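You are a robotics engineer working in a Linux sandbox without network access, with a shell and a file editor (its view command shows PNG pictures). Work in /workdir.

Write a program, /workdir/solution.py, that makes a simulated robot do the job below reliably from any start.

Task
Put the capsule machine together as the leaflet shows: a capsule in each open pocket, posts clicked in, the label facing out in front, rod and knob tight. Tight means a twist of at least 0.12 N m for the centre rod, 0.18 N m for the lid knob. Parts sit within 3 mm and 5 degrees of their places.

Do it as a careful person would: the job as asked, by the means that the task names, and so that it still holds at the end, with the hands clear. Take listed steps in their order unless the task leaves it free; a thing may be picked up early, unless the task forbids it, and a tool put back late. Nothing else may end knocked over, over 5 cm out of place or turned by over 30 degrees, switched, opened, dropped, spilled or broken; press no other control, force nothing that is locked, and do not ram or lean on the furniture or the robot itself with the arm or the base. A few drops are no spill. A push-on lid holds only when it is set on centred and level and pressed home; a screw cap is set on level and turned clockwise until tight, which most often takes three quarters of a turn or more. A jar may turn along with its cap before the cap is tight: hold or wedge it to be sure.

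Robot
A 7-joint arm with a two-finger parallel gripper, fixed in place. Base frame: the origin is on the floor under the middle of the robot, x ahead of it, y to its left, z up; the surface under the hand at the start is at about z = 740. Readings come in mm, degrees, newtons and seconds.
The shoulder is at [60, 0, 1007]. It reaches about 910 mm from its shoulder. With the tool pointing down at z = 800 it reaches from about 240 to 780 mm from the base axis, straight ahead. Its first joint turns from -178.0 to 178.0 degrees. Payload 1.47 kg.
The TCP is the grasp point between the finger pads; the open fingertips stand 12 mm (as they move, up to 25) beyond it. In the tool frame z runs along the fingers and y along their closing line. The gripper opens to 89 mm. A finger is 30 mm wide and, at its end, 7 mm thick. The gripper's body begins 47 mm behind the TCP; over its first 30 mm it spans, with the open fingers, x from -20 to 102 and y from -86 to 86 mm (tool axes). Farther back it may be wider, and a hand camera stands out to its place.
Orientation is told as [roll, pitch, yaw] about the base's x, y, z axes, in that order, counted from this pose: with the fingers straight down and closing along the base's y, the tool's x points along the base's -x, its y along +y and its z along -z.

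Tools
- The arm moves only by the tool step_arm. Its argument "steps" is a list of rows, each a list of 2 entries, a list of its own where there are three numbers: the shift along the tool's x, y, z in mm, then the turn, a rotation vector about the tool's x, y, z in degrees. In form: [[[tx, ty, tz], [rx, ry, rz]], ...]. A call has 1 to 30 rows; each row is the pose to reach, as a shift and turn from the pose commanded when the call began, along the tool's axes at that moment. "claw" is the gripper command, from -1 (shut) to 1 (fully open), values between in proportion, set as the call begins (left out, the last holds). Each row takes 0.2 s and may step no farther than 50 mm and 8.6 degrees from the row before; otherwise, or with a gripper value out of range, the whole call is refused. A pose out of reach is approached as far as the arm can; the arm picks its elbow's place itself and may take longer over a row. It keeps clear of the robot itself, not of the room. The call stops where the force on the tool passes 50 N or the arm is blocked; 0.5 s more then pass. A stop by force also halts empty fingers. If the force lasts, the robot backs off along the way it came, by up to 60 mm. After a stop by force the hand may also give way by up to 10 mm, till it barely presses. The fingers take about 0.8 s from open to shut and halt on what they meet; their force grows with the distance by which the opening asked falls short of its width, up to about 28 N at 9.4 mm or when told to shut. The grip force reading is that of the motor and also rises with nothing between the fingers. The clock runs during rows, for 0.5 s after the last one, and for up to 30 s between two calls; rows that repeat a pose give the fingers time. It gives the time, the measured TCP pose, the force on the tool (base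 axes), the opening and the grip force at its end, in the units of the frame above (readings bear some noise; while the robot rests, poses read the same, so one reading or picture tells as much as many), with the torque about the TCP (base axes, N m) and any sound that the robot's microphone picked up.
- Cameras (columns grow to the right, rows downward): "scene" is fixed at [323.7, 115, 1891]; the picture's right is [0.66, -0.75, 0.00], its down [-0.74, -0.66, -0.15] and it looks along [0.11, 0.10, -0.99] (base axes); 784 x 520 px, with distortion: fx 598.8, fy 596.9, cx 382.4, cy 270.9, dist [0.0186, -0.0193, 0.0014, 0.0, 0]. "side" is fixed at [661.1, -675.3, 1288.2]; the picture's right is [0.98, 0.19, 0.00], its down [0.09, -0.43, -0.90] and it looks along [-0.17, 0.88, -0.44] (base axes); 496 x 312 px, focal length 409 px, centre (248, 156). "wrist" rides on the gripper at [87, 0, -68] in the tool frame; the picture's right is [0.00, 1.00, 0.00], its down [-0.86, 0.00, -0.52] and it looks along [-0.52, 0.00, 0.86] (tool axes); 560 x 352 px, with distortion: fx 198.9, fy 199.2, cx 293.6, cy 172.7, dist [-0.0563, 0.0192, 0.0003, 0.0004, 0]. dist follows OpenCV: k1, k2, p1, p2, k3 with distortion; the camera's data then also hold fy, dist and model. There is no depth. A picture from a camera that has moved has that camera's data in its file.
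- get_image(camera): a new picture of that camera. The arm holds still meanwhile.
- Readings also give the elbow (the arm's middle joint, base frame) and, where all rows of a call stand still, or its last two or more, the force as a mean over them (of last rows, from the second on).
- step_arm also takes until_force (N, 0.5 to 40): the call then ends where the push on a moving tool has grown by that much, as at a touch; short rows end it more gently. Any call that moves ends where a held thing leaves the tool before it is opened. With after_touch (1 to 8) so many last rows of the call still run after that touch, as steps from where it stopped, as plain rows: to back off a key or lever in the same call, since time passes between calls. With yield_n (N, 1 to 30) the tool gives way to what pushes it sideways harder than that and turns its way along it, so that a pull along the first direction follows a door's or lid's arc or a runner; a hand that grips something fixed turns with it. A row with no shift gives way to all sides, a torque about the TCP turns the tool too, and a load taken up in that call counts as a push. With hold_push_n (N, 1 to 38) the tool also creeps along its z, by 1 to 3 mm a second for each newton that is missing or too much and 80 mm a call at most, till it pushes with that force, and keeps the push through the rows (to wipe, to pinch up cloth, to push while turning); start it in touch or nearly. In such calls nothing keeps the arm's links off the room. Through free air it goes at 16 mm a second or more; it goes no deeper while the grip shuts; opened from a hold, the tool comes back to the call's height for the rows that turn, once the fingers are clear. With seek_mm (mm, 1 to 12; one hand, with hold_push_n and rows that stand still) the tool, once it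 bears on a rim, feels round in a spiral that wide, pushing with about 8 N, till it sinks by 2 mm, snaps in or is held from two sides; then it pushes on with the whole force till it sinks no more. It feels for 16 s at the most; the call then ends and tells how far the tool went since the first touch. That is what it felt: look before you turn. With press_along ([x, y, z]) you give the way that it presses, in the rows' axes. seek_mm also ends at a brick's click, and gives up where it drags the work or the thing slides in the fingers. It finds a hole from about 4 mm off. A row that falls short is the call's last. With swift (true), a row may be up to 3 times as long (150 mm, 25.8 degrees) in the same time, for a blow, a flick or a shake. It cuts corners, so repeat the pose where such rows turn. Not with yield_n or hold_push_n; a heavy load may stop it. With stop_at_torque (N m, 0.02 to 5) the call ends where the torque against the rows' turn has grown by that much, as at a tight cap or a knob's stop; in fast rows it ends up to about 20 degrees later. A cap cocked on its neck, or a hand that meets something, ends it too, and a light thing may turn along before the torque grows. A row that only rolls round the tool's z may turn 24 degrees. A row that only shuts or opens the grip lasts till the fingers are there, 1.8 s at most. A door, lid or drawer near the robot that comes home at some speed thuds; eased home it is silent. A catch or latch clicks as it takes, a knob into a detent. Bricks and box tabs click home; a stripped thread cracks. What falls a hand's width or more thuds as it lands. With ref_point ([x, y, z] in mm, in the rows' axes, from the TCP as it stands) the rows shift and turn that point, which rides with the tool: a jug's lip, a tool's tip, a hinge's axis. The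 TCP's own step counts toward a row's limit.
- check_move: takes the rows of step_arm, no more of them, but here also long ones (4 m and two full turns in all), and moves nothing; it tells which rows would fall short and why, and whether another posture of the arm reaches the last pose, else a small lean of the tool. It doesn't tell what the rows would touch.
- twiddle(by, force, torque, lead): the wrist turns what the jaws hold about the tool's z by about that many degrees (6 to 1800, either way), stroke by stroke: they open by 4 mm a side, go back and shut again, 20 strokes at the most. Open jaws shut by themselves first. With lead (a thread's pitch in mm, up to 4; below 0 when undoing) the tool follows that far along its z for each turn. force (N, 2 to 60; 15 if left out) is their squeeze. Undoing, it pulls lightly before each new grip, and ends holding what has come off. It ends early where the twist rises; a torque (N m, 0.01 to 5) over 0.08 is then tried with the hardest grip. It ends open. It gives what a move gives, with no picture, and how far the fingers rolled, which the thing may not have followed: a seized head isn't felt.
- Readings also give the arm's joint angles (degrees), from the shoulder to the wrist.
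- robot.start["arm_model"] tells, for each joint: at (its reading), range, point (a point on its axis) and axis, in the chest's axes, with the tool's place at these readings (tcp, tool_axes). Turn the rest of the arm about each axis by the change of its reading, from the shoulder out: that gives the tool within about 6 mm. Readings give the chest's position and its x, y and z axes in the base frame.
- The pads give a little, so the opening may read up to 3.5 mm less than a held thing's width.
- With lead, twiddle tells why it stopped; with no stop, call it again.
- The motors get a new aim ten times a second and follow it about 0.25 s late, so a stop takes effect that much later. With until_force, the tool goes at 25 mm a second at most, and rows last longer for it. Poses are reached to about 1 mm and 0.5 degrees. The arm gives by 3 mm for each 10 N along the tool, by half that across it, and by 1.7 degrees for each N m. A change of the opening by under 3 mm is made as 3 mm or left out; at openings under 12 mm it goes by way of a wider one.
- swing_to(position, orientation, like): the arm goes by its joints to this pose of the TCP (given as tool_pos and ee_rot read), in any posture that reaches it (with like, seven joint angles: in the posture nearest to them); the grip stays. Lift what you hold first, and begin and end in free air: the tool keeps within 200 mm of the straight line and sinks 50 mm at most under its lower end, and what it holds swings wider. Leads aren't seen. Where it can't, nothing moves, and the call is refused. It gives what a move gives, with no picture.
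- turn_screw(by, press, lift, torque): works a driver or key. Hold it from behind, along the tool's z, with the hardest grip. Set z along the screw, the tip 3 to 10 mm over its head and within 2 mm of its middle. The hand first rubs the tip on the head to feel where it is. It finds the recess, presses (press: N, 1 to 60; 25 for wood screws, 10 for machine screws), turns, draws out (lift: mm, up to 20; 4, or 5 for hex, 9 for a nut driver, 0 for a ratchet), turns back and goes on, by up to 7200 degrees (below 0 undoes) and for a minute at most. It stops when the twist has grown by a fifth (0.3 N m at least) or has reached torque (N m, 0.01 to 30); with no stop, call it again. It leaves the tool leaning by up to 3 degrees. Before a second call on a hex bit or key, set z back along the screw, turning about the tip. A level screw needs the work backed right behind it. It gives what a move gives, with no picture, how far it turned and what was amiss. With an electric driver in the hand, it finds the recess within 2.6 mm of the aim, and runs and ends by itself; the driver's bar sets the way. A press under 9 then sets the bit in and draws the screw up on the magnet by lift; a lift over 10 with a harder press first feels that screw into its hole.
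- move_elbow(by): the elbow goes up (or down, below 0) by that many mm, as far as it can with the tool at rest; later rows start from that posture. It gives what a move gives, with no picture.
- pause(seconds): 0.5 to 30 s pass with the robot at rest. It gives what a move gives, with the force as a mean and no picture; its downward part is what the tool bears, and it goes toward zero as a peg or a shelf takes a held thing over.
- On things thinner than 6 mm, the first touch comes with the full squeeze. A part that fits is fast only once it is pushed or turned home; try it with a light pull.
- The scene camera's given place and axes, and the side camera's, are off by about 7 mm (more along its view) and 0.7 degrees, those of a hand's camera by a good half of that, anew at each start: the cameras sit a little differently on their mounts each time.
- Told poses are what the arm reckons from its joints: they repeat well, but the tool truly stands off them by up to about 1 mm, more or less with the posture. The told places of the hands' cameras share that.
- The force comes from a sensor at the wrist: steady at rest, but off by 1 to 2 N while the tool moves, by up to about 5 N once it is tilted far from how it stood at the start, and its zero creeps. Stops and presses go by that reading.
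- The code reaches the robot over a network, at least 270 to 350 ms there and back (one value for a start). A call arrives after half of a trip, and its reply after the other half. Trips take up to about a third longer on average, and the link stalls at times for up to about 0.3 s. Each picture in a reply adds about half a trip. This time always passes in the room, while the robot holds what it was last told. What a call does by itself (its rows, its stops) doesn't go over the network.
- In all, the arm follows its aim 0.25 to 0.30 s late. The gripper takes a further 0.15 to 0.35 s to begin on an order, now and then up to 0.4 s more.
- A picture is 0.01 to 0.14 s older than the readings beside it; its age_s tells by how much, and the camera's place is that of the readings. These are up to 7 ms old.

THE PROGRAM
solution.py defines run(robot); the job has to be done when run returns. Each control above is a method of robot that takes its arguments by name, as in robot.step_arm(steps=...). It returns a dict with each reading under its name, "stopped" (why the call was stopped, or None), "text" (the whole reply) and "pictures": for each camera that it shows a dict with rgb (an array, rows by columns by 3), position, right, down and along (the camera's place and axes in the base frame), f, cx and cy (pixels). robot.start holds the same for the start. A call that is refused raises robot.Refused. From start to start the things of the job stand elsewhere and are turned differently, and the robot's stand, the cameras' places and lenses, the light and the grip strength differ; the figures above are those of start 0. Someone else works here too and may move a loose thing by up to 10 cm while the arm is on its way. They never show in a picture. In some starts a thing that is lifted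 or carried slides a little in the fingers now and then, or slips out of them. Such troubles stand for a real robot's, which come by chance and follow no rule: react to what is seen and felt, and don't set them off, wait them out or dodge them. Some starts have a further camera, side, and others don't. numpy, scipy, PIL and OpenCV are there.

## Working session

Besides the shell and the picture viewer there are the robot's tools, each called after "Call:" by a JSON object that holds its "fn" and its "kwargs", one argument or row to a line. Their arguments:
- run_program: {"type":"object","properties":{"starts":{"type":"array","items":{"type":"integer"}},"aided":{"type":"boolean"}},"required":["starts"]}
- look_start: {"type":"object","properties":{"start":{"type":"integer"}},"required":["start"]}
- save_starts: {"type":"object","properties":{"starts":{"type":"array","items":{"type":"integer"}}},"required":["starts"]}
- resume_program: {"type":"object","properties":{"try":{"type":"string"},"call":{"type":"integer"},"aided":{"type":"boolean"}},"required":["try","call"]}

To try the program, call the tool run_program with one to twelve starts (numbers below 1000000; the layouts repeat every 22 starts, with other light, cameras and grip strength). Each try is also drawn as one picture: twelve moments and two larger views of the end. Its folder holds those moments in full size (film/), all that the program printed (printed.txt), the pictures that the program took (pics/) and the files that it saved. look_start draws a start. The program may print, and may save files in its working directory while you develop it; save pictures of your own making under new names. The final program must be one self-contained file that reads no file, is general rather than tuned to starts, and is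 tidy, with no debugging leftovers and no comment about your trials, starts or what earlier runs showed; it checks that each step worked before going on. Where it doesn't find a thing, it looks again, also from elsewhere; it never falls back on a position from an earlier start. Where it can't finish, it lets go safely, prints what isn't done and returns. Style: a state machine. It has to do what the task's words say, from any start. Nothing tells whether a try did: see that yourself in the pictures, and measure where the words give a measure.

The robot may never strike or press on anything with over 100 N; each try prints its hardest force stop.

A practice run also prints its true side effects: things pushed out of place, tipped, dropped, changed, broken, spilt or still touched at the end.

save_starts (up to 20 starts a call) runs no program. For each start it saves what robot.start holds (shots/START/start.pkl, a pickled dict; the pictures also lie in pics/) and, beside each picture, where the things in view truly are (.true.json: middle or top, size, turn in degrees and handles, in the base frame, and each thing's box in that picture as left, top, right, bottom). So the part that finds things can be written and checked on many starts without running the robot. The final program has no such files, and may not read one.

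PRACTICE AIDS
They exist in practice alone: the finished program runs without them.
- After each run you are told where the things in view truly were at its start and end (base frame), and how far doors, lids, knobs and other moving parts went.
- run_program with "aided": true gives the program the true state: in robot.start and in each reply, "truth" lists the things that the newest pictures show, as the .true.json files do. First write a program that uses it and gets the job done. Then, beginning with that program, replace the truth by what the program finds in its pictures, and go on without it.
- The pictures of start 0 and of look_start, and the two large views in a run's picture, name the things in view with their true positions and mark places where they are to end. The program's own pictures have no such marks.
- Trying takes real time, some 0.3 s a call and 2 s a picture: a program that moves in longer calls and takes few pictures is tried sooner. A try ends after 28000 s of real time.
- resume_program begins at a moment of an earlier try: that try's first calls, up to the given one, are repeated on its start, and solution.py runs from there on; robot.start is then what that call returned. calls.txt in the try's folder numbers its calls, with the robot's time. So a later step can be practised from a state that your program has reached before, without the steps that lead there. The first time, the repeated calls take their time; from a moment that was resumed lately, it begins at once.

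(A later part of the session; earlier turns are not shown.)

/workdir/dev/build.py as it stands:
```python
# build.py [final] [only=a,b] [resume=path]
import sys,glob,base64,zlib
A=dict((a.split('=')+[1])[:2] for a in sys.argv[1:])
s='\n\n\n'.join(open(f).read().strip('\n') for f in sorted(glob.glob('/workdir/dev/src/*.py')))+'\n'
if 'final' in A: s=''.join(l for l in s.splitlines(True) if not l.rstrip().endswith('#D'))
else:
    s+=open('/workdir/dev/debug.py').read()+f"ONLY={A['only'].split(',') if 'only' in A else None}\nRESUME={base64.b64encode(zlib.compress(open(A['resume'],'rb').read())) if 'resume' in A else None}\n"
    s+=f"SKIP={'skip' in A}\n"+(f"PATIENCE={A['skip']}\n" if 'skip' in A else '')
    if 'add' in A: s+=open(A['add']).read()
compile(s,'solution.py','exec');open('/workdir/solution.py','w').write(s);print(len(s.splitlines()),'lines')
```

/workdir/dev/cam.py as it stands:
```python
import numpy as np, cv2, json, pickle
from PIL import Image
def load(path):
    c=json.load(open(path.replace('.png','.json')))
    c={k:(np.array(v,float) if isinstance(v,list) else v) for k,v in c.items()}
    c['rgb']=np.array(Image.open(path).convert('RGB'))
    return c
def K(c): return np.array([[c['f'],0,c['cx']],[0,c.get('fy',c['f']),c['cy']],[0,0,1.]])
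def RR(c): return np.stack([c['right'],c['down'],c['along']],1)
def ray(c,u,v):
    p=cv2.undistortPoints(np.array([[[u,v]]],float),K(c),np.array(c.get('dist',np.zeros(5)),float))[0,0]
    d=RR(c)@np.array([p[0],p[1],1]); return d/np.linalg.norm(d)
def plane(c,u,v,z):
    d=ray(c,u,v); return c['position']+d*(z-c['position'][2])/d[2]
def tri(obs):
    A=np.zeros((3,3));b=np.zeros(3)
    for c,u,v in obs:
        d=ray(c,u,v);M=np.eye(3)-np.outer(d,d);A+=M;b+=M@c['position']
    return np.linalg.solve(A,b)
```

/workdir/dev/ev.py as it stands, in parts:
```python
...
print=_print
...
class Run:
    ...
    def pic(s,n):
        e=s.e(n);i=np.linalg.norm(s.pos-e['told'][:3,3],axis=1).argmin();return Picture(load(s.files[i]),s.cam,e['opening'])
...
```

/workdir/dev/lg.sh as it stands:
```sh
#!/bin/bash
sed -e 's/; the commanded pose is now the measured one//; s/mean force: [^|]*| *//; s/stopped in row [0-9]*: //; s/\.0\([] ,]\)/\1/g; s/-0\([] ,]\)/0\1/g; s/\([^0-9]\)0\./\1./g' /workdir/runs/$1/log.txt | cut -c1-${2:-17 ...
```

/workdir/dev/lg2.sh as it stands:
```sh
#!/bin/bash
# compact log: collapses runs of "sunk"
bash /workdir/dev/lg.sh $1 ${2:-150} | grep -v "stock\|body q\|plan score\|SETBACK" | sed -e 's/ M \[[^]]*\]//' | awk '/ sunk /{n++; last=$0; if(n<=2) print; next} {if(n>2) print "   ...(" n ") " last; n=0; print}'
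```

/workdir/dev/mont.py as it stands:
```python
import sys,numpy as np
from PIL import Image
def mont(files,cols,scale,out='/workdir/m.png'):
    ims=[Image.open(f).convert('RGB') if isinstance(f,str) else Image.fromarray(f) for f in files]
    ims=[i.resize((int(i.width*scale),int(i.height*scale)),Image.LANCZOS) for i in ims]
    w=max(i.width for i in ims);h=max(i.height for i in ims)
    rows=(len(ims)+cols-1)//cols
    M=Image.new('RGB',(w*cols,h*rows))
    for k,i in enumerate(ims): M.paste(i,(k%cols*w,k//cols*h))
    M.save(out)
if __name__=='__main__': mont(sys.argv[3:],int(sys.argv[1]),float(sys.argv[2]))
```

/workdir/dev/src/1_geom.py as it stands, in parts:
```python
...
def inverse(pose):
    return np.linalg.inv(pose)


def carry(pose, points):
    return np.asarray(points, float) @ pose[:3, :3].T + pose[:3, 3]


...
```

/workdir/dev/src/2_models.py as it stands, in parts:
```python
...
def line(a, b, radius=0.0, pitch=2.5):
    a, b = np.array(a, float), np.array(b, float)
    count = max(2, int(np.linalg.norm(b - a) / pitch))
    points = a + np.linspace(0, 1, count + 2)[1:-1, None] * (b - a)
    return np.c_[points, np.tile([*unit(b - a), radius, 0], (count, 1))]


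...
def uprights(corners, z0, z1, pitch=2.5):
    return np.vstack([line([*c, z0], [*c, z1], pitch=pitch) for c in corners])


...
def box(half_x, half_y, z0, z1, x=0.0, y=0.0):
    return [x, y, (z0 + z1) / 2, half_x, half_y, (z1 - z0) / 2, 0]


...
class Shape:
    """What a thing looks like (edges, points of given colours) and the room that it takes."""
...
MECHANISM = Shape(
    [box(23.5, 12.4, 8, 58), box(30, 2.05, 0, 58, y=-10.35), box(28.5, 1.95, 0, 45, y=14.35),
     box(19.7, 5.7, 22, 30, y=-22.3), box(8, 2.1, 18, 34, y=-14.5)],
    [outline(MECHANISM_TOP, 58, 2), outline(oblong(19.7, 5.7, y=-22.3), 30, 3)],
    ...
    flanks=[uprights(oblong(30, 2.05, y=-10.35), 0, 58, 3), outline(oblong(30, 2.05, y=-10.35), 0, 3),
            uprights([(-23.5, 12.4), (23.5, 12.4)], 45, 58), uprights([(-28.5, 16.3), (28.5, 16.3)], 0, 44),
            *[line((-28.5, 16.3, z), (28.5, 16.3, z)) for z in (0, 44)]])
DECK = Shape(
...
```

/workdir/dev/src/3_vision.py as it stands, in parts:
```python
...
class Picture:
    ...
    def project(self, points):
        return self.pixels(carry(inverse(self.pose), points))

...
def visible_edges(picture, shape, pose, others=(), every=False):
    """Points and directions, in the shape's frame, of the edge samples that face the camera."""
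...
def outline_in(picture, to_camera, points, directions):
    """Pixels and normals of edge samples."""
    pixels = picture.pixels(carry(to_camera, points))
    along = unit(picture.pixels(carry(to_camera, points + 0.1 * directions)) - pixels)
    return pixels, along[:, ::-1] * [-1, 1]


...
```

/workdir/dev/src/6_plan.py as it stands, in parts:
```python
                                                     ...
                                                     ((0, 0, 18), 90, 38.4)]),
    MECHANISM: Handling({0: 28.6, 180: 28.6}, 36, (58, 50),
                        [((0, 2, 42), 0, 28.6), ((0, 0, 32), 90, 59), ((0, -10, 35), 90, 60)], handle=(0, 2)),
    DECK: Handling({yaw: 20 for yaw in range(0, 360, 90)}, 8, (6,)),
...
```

```bash
cd /workdir && bash dev/lg.sh 018_start36 170 | grep -v "stock\|SETBACK" | head -70; grep -n "MECHANISM" dev/src_v2/6_plan.py dev/src_v2/2_models.py -A2 | head -30; grep -h -A12 "=== coin mech" runs/015_start*/log.txt | grep "grip w\|shut"
```

```text
6@9 label 8 [.   .05]
10@18 label 8 [.   .47]
18@35 calibrated .89 [-1.1 4.9 -2.4 / -.1 .1 .2] body [451.1 -233.5 740 / 0 0 -83.8] leaflet True
18@35 === coin drawer
18@35 plan score 21.5 grip [0 0 76.7 / 0 0 0] pinch [ . 13.]
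20@45 close q .90 change [.3 -.1 0 / 0 0 -.4] at [286.4 -181.8 740 / 0 0 177.4]
24@53 grip w 6.1 F [.1, .1, .1] miss [-.2 -.3 -.1]
29@62 inhand q .44 [-.2 0 -.2 / 0 0 0] slid q .53 [.2 0 1.4 / 0 3 0] w 6.1
29@62 body q .94 machine body [.1 .4 0 / 0 0 0]
32@73 sunk [-1.1 -.8 2.1 / 0 0 .1] F [.1, 0, .6] M [-.01, 0, 0]
36@78 body q .93 machine body [.1 -.2 0 / 0 0 0]
36@78 placed q .75 [-.6 .2 0 / 0 0 -.1]
36@78 === coin mechanism
36@78 plan score 23.2 grip [0 2 60.8 / 0 0 0] pinch [ . 14.]
40@85 close q .98 change [-.1 -.2 0 / 0 0 .2] at [375 -401.7 740 / 0 0 98.9]
coin mechanism: the fingers shut to 32.9 mm instead of 28.6 mm
60@118 search .94 [373 -402 740 / 0 0 98.2]
60@118 confirm .94 [373 -402 740 / 0 0 98.2]
60@118 plan score 23.2 grip [0 2 60.8 / 0 0 0] pinch [ . 14.]
62@126 close q .94 change [-.2 -.3 0 / 0 0 0] at [373.3 -402.2 740 / 0 0 98.3]
coin mechanism: the fingers shut to 32.9 mm instead of 28.6 mm
82@160 search .94 [371.2 -402 740 / 0 0 97.8]
82@160 confirm .92 [371.2 -402.1 740 / 0 0 97.7]
82@160 plan score 23.2 grip [0 2 60.8 / 0 0 0] pinch [ . 14.]
84@168 close q .97 change [.1 .1 0 / 0 0 0] at [371.2 -402.1 740 / 0 0 97.7]
coin mechanism: the fingers shut to 32.5 mm instead of 28.6 mm
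104@203 search .96 [369.4 -402 740 / 0 0 97.6]
104@203 confirm .95 [369.3 -402.1 740 / 0 0 97.6]
104@203 plan score 23.2 grip [0 2 60.8 / 0 0 0] pinch [ . 14.]
106@211 close q .93 change [-.1 -.2 0 / 0 0 0] at [369.6 -402.2 740 / 0 0 97.6]
coin mechanism: the fingers shut to 0 mm instead of 28.6 mm
126@247 search .89 [436.8 -457.5 740 / 0 0 106.9]
132@264 confirm .95 [436.8 -457.8 740 / 0 0 107]
132@264 plan score 23.2 grip [0 2 60.8 / 0 0 0] pinch [ . 14.]
134@269 close q .91 change [0 -.1 0 / 0 0 -.1] at [436.9 -457.8 740 / 0 0 106.9]
coin mechanism: the fingers shut to 32.5 mm instead of 28.6 mm
154@304 search .91 [434.6 -458.5 740 / 0 0 107.3]
154@304 confirm .90 [434.6 -458.5 740 / 0 0 107.3]
154@304 plan score 23.2 grip [0 2 60.8 / 0 0 0] pinch [ . 14.]
156@312 close q .87 change [-.3 -.2 0 / 0 0 0] at [434.9 -458.7 740 / 0 0 107.4]
coin mechanism: the fingers shut to 32.5 mm instead of 28.6 mm
176@348 search .92 [432.7 -459 740 / 0 0 107.3]
176@348 confirm .92 [432.7 -459 740 / 0 0 107.3]
176@348 plan score 23.2 grip [0 2 60.8 / 0 0 0] pinch [ . 14.]
178@356 close q .91 change [-.3 -.3 0 / 0 0 .1] at [433.1 -459.1 740 / 0 0 107.4]
coin mechanism: the fingers shut to 32.5 mm instead of 28.6 mm
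198@392 search .94 [430.6 -459.5 740 / 0 0 107.4]
198@392 confirm .93 [430.6 -459.5 740 / 0 0 107.4]
198@392 plan score 23.2 grip [0 2 60.8 / 0 0 0] pinch [ . 14.]
200@400 close q .94 change [-.3 -.4 0 / 0 0 -.2] at [431 -459.6 740 / 0 0 107.2]
coin mechanism: the fingers shut to 32.5 mm instead of 28.6 mm
220@435 search .89 [428.8 -459.9 740 / 0 0 107.1]
220@435 confirm .89 [428.8 -459.9 740 / 0 0 107.2]
220@435 plan score 23.2 grip [0 2 60.8 / 0 0 0] pinch [ . 14.]
222@443 close q .94 change [-.4 -.2 0 / 0 0 -.2] at [429.1 -460.2 740 / 0 0 107]
coin mechanism: the fingers shut to 32.5 mm instead of 28.6 mm
242@479 search .95 [426.9 -460.5 740 / 0 0 107]
242@479 confirm .95 [426.9 -460.5 740 / 0 0 107]
242@479 plan score 23.2 grip [0 2 60.8 / 0 0 0] pinch [ . 14.]
244@487 close q .85 change [-.4 -.2 0 / 0 0 .1] at [427.2 -460.8 740 / 0 0 107]
coin mechanism: the fingers shut to 32.5 mm instead of 28.6 mm
264@524 search .95 [424.6 -460.9 740 / 0 0 107.4]
264@524 confirm .94 [424.6 -460.9 740 / 0 0 107.4]
264@524 plan score 23.2 grip [0 2 60.8 / 0 0 0] pinch [ . 14.]
266@533 close q .88 change [-.6 -.4 0 / 0 0 .1] at [425.1 -461.4 740 / 0 0 107.5]
coin mechanism: the fingers shut to 32.9 mm instead of 28.6 mm
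Not done: coin mechanism, post 1, deck plate, capsule wheel, brush plate, capsule 1, capsule 2, capsule 3, centre rod, post 2, post 3, post 4, front pane, plain pane 1, p
END calls 274 clock 550 cpu 66
dev/src_v2/6_plan.py:20:    MECHANISM: Handling({0: 24.8, 180: 24.8}, 43, (58, 50), [((0, 0, 50), 0, 24.8), ((0, -10, 35), 90, 60),
dev/src_v2/6_plan.py-21-                                                             ((0, 2, 48), 90, 47)]),
dev/src_v2/6_plan.py-22-    DECK: Handling({yaw: 20 for yaw in range(0, 360, 90)}, 8, (6,)),
--
dev/src_v2/6_plan.py:60:        if not turn or shape in (MECHANISM, BRUSH, PANE):
dev/src_v2/6_plan.py-61-            cost = 12 + 0.05 * abs(tilt) + 0.2 * abs(aside) - 0.3 * inset
dev/src_v2/6_plan.py-62-            found.append(Grip(shape, frame(*point, yaw + turn, tilt), width, aside, inset, cost))
--
dev/src_v2/2_models.py:113:MECHANISM_TOP = [(-30, -12.4), (30, -12.4), (30, -8.3), (23.5, -8.3), (23.5, 12.4),
dev/src_v2/2_models.py-114-                 (-23.5, 12.4), (-23.5, -8.3), (-30, -8.3)]
dev/src_v2/2_models.py-115-BRUSH_PLATE = [(19, -57), (19, 57), (4.4, 57), (-18.8, 20), (-18.8, -20), (4.4, -57)]
--
dev/src_v2/2_models.py:134:MECHANISM = Shape(
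dev/src_v2/2_models.py-135-    [box(23.5, 12.4, 8, 58), box(30, 2.05, 0, 58, y=-10.35), box(28, 1.8, 0, 40, y=14.2),
dev/src_v2/2_models.py-136-     box(19.7, 5.7, 22, 30, y=-22.3), box(10, 2.1, 12, 40, y=-14.5)],
dev/src_v2/2_models.py:137:    [outline(MECHANISM_TOP, 58, 2), outline(oblong(19.7, 5.7, y=-22.3), 30, 3)],
dev/src_v2/2_models.py-138-    {"pale": [outline(oblong(20, 9), 58, 5), line((-16, -23, 30), (16, -23, 30), pitch=4)]},
dev/src_v2/2_models.py-139-    flanks=[uprights(oblong(30, 2.05, y=-10.35), 0, 58, 3), outline(oblong(30, 2.05, y=-10.35), 0, 3),
coin mechanism: the fingers shut to 28.5 mm instead of 24.8 mm
coin mechanism: the fingers shut to 28.5 mm instead of 24.8 mm
coin mechanism: the fingers shut to 28.3 mm instead of 24.8 mm
coin mechanism: the fingers shut to 28.3 mm instead of 24.8 mm
coin mechanism: the fingers shut to 0.0 mm instead of 24.8 mm
coin mechanism: the fingers shut to 28.3 mm instead of 24.8 mm
coin mechanism: the fingers shut to 28.5 mm instead of 24.8 mm
coin mechanism: the fingers shut to 28.5 mm instead of 24.8 mm
coin mechanism: the fingers shut to 28.4 mm instead of 24.8 mm
coin mechanism: the fingers shut to 28.8 mm instead of 24.8 mm
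```

```bash
cd /workdir && grep -h -A6 "=== coin mech" runs/00[4-9]*/printed.txt runs/010*/printed.txt runs/010*/log.txt 2>/dev/null| grep -i "grip" | cut -c1-150 | head; grep -n "MECHANISM:" dev/src_v1/*.py; cd dev; cat > /tmp/a.py <<'E'
exec(open('ev.py').read())
r=Run('018_start36')
ims=[]
for e in r.ev:
    if e['tag']=='confirm' and len(ims)<12:
        p=r.pic(e['n']);pose=e['fits'][0][1]
        c=p.project(carry(pose,[0,0,30]));k=6
        im=cv2.resize(np.clip(p.rgb*125,0,255).astype(np.uint8),None,fx=k,fy=k,interpolation=cv2.INTER_CUBIC)
        u,v=(c*k).astype(int)
        if v>200 and u>200: ims.append(im[v-200:v+200,u-200:u+200])
mont(ims,4,1)
E
python3 /tmp/a.py 2>&1 | tail -3 || true; PYTHONPATH=. python3 /tmp/a.py
```

```text
43@132 grip w 32.3 F [0.2, 0.5, 0.8] off [-0.2 -0.2 -0.5 / -0.1 0.1 -0.1]
44@132 gripped
38@76 grip w 28.4 F [-0.9, 0.2, 0.4] off [0.3 0.1 0.3 / -0.1 -0.1 -0.0]
39@76 gripped
38@78 grip w 28.3 F [0.6, 0.0, 0.3] off [-0.4 0.3 0.2 / 0.0 0.1 0.2]
39@78 gripped
38@75 grip w 28.3 F [0.1, 0.8, 0.2] off [0.1 -0.3 -0.2 / -0.0 0.0 -0.1]
39@75 gripped
dev/src_v1/4_find.py:9:           MECHANISM: (52, 350, 4500), KNOB: (22, 120, 1300)}
dev/src_v1/6_plan.py:17:    MECHANISM: Handling({0: 24.8, 180: 24.8}, 43, (58, 50)),
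    ~~~~^^^^^^^^^^^^^^^^^^^^^^
  File "<string>", line 6, in <module>
ModuleNotFoundError: No module named 'cam'Traceback (most recent call last):
  File "/tmp/a.py", line 1, in <module>
    exec(open('ev.py').read())
    ~~~~^^^^^^^^^^^^^^^^^^^^^^
  File "<string>", line 2, in <module>
  File "<string>", line 12, in <module>
ModuleNotFoundError: No module named 'cv2'
```

View /workdir/m.png

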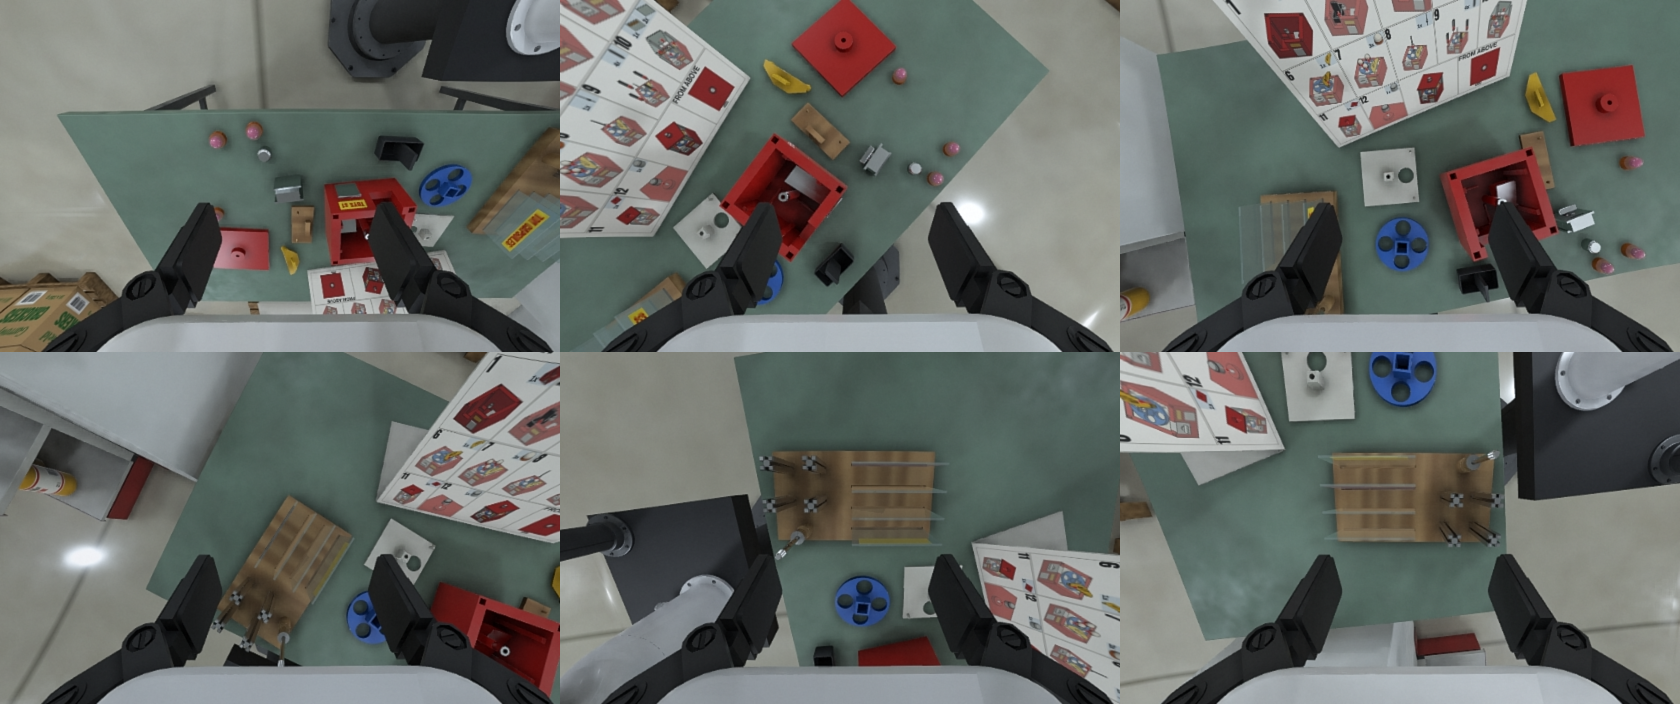

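```bash
cd /workdir/dev && cp /tmp/a.py a.py && python3 a.py
```

```text
(no output)
```

View /workdir/m.png

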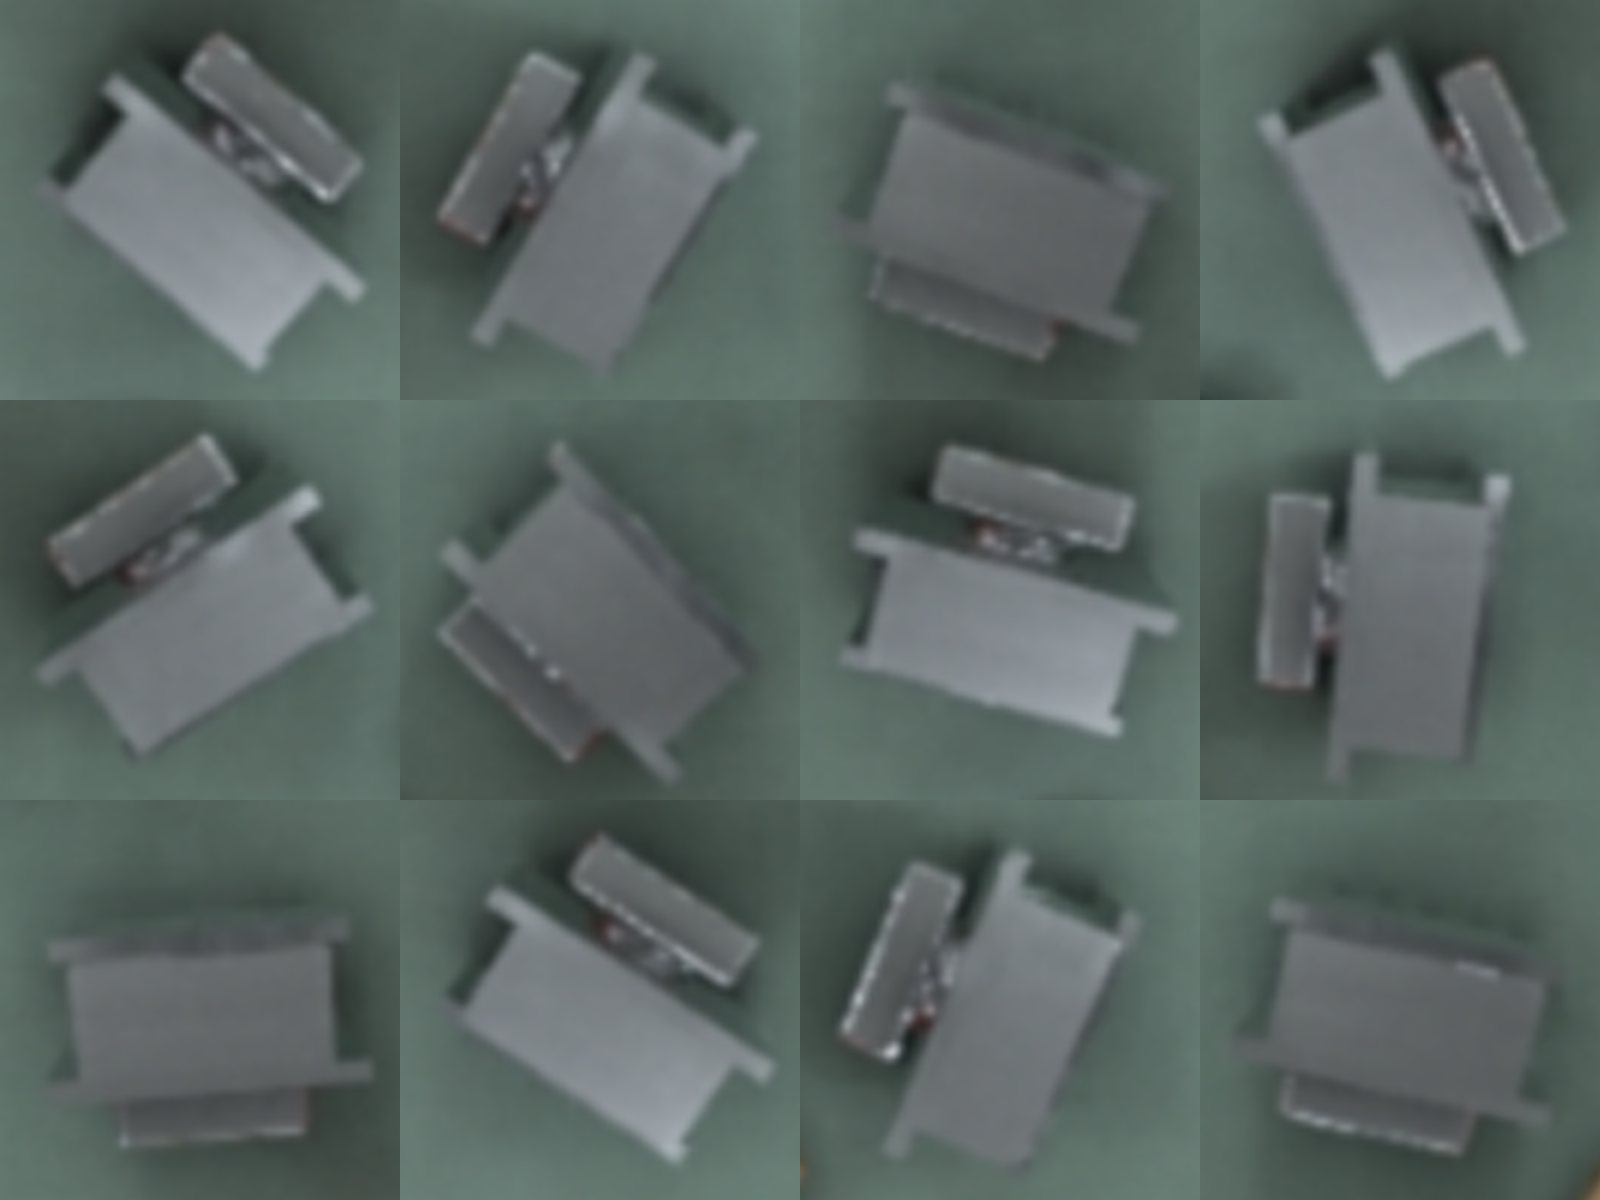

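```bash
cd /workdir/dev && cat > a.py <<'E'
exec(open('ev.py').read())
r=Run('018_start36')
V=[(r.pic(e['n']),e['fits'][0][1]) for e in r.ev if e['tag'] in('confirm','close') and e['part']=='coin mechanism']
print(len(V))
def sc(edges):
    t=[]
    for p,pose in V:
        sh=Shape([box(23.5,12.4,8,58),box(30,2.05,0,58,y=-10.35)],[edges])
        pts,d=visible_edges(p,sh,pose)
        if len(pts)==0: continue
        px,n=outline_in(p,inverse(p.pose)@pose,pts,d)
        a=cv2.remap(p.rgb,*(px+0.5*n).astype(np.float32).T[:,None],cv2.INTER_CUBIC)[0];b=cv2.remap(p.rgb,*(px-0.5*n).astype(np.float32).T[:,None],cv2.INTER_CUBIC)[0]
        t+=list(np.linalg.norm(a-b,axis=1))
    return np.mean(t)
for z in range(40,60,2):
    best=max((sc(np.vstack([line((s*x,12.4,z),(s*x,16.3,z),pitch=1) for s in(-1,1)]+[line((s*24.5,y,z),(s*x,y,z),pitch=1) for s in(-1,1) for y in (12.4,16.2)])),x) for x in np.arange(26,31,.5))
    print(z,np.round(best,3))
E
python3 a.py
```

```text
41
40 [ 0.12 27.5 ]
42 [ 0.14 28.  ]
44 [ 0.18 28.  ]
46 [ 0.2 28. ]
48 [ 0.2 27.5]
50 [ 0.17 27.5 ]
52 [ 0.12 27.5 ]
54 [ 0.08 27.  ]
56 [ 0.06 26.  ]
58 [ 0.06 26.  ]
```

```bash
cd /workdir && cat dev/ed.py && python3 - <<'E'
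import re
def sub(f,a,b):
    p='/workdir/dev/src/'+f;s=open(p).read();assert s.count(a)==1,(a,s.count(a));open(p,'w').write(s.replace(a,b))
sub('2_models.py','box(28.5, 1.95, 0, 45, y=14.35)','box(28, 1.95, 0, 47.5, y=14.35)')
sub('2_models.py','box(8, 2.1, 18, 34, y=-14.5)','box(11, 2.1, 15, 38, y=-14.5)')
sub('2_models.py','''uprights([(-23.5, 12.4), (23.5, 12.4)], 45, 58), uprights([(-28.5, 16.3), (28.5, 16.3)], 0, 44),
            *[line((-28.5, 16.3, z), (28.5, 16.3, z)) for z in (0, 44)]])''','''uprights([(-23.5, 12.4), (23.5, 12.4)], 48, 58), uprights([(-28, 16.3), (28, 16.3)], 0, 47),
            *[line((-28, 16.3, z), (28, 16.3, z)) for z in (0, 47.5)]])''')
sub('6_plan.py','180: 28.6}, 36,','180: 28.6}, 41,')
sub('6_plan.py','((0, 2, 42), 0, 28.6)','((0, 2, 45), 0, 28.6), ((0, 2, 7), 0, 28.6)')
E
python3 dev/build.py "only=coin,post 1"
```

```text
import glob
def rep(a,b,cnt=1):
    hits=[f for f in glob.glob('/workdir/dev/src/*.py') if a in open(f).read()]
    assert len(hits)==1,(hits,a)
    s=open(hits[0]).read();assert s.count(a)==cnt,(s.count(a),a);open(hits[0],'w').write(s.replace(a,b))
def repdef(name,new):
    import re
    pat=re.compile(r'^( *)(def|class) '+name+r'\b.*\n(?:(?:\1 +.*)?\n)*',re.M)
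    hits=[f for f in glob.glob('/workdir/dev/src/*.py') if pat.search(open(f).read())]
    assert len(hits)==1,(hits,name)
    s=open(hits[0]).read();assert len(pat.findall(s))==1,name;m=pat.search(s)
    open(hits[0],'w').write(s[:m.start()]+(new.strip('\n')+('\n\n' if m.group(1) else '\n\n\n') if new else '')+s[m.end():])
2167 lines
```

Call:
{"fn": "run_program", "kwargs": {
  "starts": [38],
  "aided": true
}}

```text
start 38: the program ran to its end; ended at 171 s after 84 calls; force stops 0; side effects: none; picture: runs/019_start38/film.png
truly, at the start (base frame, mm): machine body middle [506.0, 197.0, 790.0], turned -37.0 degrees; coin drawer middle [626.0, 91.0, 777.0], turned -54.0 degrees; coin mechanism middle [528.0, 29.0, 769.0], turned -121.0 degrees; deck plate middle [521.0, 453.0, 754.0], turned 58.0 degrees; capsule wheel middle [379.0, 331.0, 755.0], turned -54.0 degrees; brush plate middle [661.0, 317.0, 755.0], turned 51.0 degrees; toy capsule middle [652.0, -46.0, 756.0], turned -73.0 degrees; toy capsule middle [689.0, -96.0, 756.0], turned -67.0 degrees; toy capsule middle [716.0, 13.0, 756.0], turned -70.0 degrees; plain pane middle [326.0, 614.0, 797.0], turned 52.0 degrees; plain pane middle [356.0, 590.0, 797.0], turned 52.0 degrees; plain pane middle [386.0, 567.0, 797.0], turned 52.0 degrees; front pane middle [415.0, 543.0, 797.0], turned 52.0 degrees; machine lid middle [875.0, 82.0, 753.0], turned 163.0 degrees; corner post middle [255.0, 517.0, 806.0], turned -38.0 degrees; corner post middle [298.0, 483.0, 806.0], turned -38.0 degrees
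truly, at the end (base frame, mm): machine body middle [506.0, 197.0, 790.0], turned -37.0 degrees; coin drawer middle [475.0, 209.0, 788.0], turned -37.0 degrees; coin mechanism middle [437.0, 155.0, 811.0], turned -37.0 degrees; deck plate middle [521.0, 453.0, 754.0], turned 58.0 degrees; capsule wheel middle [379.0, 331.0, 755.0], turned -54.0 degrees; brush plate middle [661.0, 317.0, 755.0], turned 51.0 degrees; toy capsule middle [652.0, -46.0, 756.0], turned -73.0 degrees; toy capsule middle [689.0, -96.0, 756.0], turned -67.0 degrees; toy capsule middle [716.0, 13.0, 756.0], turned -70.0 degrees; plain pane middle [326.0, 614.0, 797.0], turned 52.0 degrees; plain pane middle [356.0, 590.0, 797.0], turned 52.0 degrees; plain pane middle [386.0, 567.0, 797.0], turned 52.0 degrees; front pane middle [416.0, 543.0, 797.0], turned 52.0 degrees; machine lid middle [875.0, 82.0, 753.0], turned 163.0 degrees; corner post middle [255.0, 517.0, 806.0], turned -38.0 degrees; corner post middle [298.0, 483.0, 806.0], turned -38.0 degrees
END calls 84 clock 170 cpu 13
```

```bash
cd /workdir && bash dev/lg2.sh 019_start38 170 | tail -32; python3 dev/build.py skip=6
```

```text
6@9 label 0 [.   .22]
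14@27 calibrated .89 [.8 2.8 -8.7 / -.1 .4 -.1] body [507.2 199 740 / 0 0 -36.9] leaflet True
14@27 === coin drawer
16@36 close q .89 change [-.2 -.3 0 / 0 0 -1] at [625.9 90.9 740 / 0 0 125.5]
20@45 grip w 5.9 F [.3, .1, 0] miss [ .1 -.1  .3]
25@54 inhand q .85 [-.6 0 -.1 / 0 .1 0] slid q .72 [-.4 0 -.6 / 0 .1 0] w 5.9
28@66 sunk [-.3 -.4 -.1 / .1 .1 -.1] F [-.5, -.3, .5]
32@72 placed q .74 [-.7 .2 0 / 0 0 .8]
32@72 === coin mechanism
36@78 close q .98 change [-.3 -.1 0 / 0 0 0] at [532.9 25.3 740 / 0 0 -120.7]
40@87 grip w 28.3 F [-.3, -.2, -.2] miss [-.4 -.5  .1]
45@97 inhand q .92 [-.6 -.1 -.4 / .1 .3 0] slid q .85 [0 -.1 -1 / 0 0 0] w 28.3
47@106 sunk [-.2 .1 -.5 / 0 .1 -.1] F [.2, -.1, -2.5]
51@111 placed q .96 [0 .3 0 / 0 0 -.2]
51@111 === post 1
59@124 close q 1.00 change [.2 .4 0 / 0 0 0] at [263.6 439.6 750 / 0 0 -38.3]
63@132 grip w 17.8 F [.1, -.2, .2] miss [-.1 -.2 -.1]
68@142 inhand q .99 [-.2 0 -.2 / 0 0 0] slid q .87 [0 0 -.4 / 0 0 0] w 17.8
70@148 sunk [-.1 -.2 1.5 / -.1 0 -.1] F [.3, 0, -.3]
74@153 placed q 1.00 [.1 0 2 / 0 0 .2]
77@160 top 1.3 F [.3, -.3, .7] lean 0
80@164   ! step_arm heard: snap
80@164 press F [-2.5, -.9, 13.5] 964.3 heard: snap
82@167 top -.2 F [.5, -.2, .3] lean 0
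END calls 84 clock 170 cpu 13
2168 lines
```

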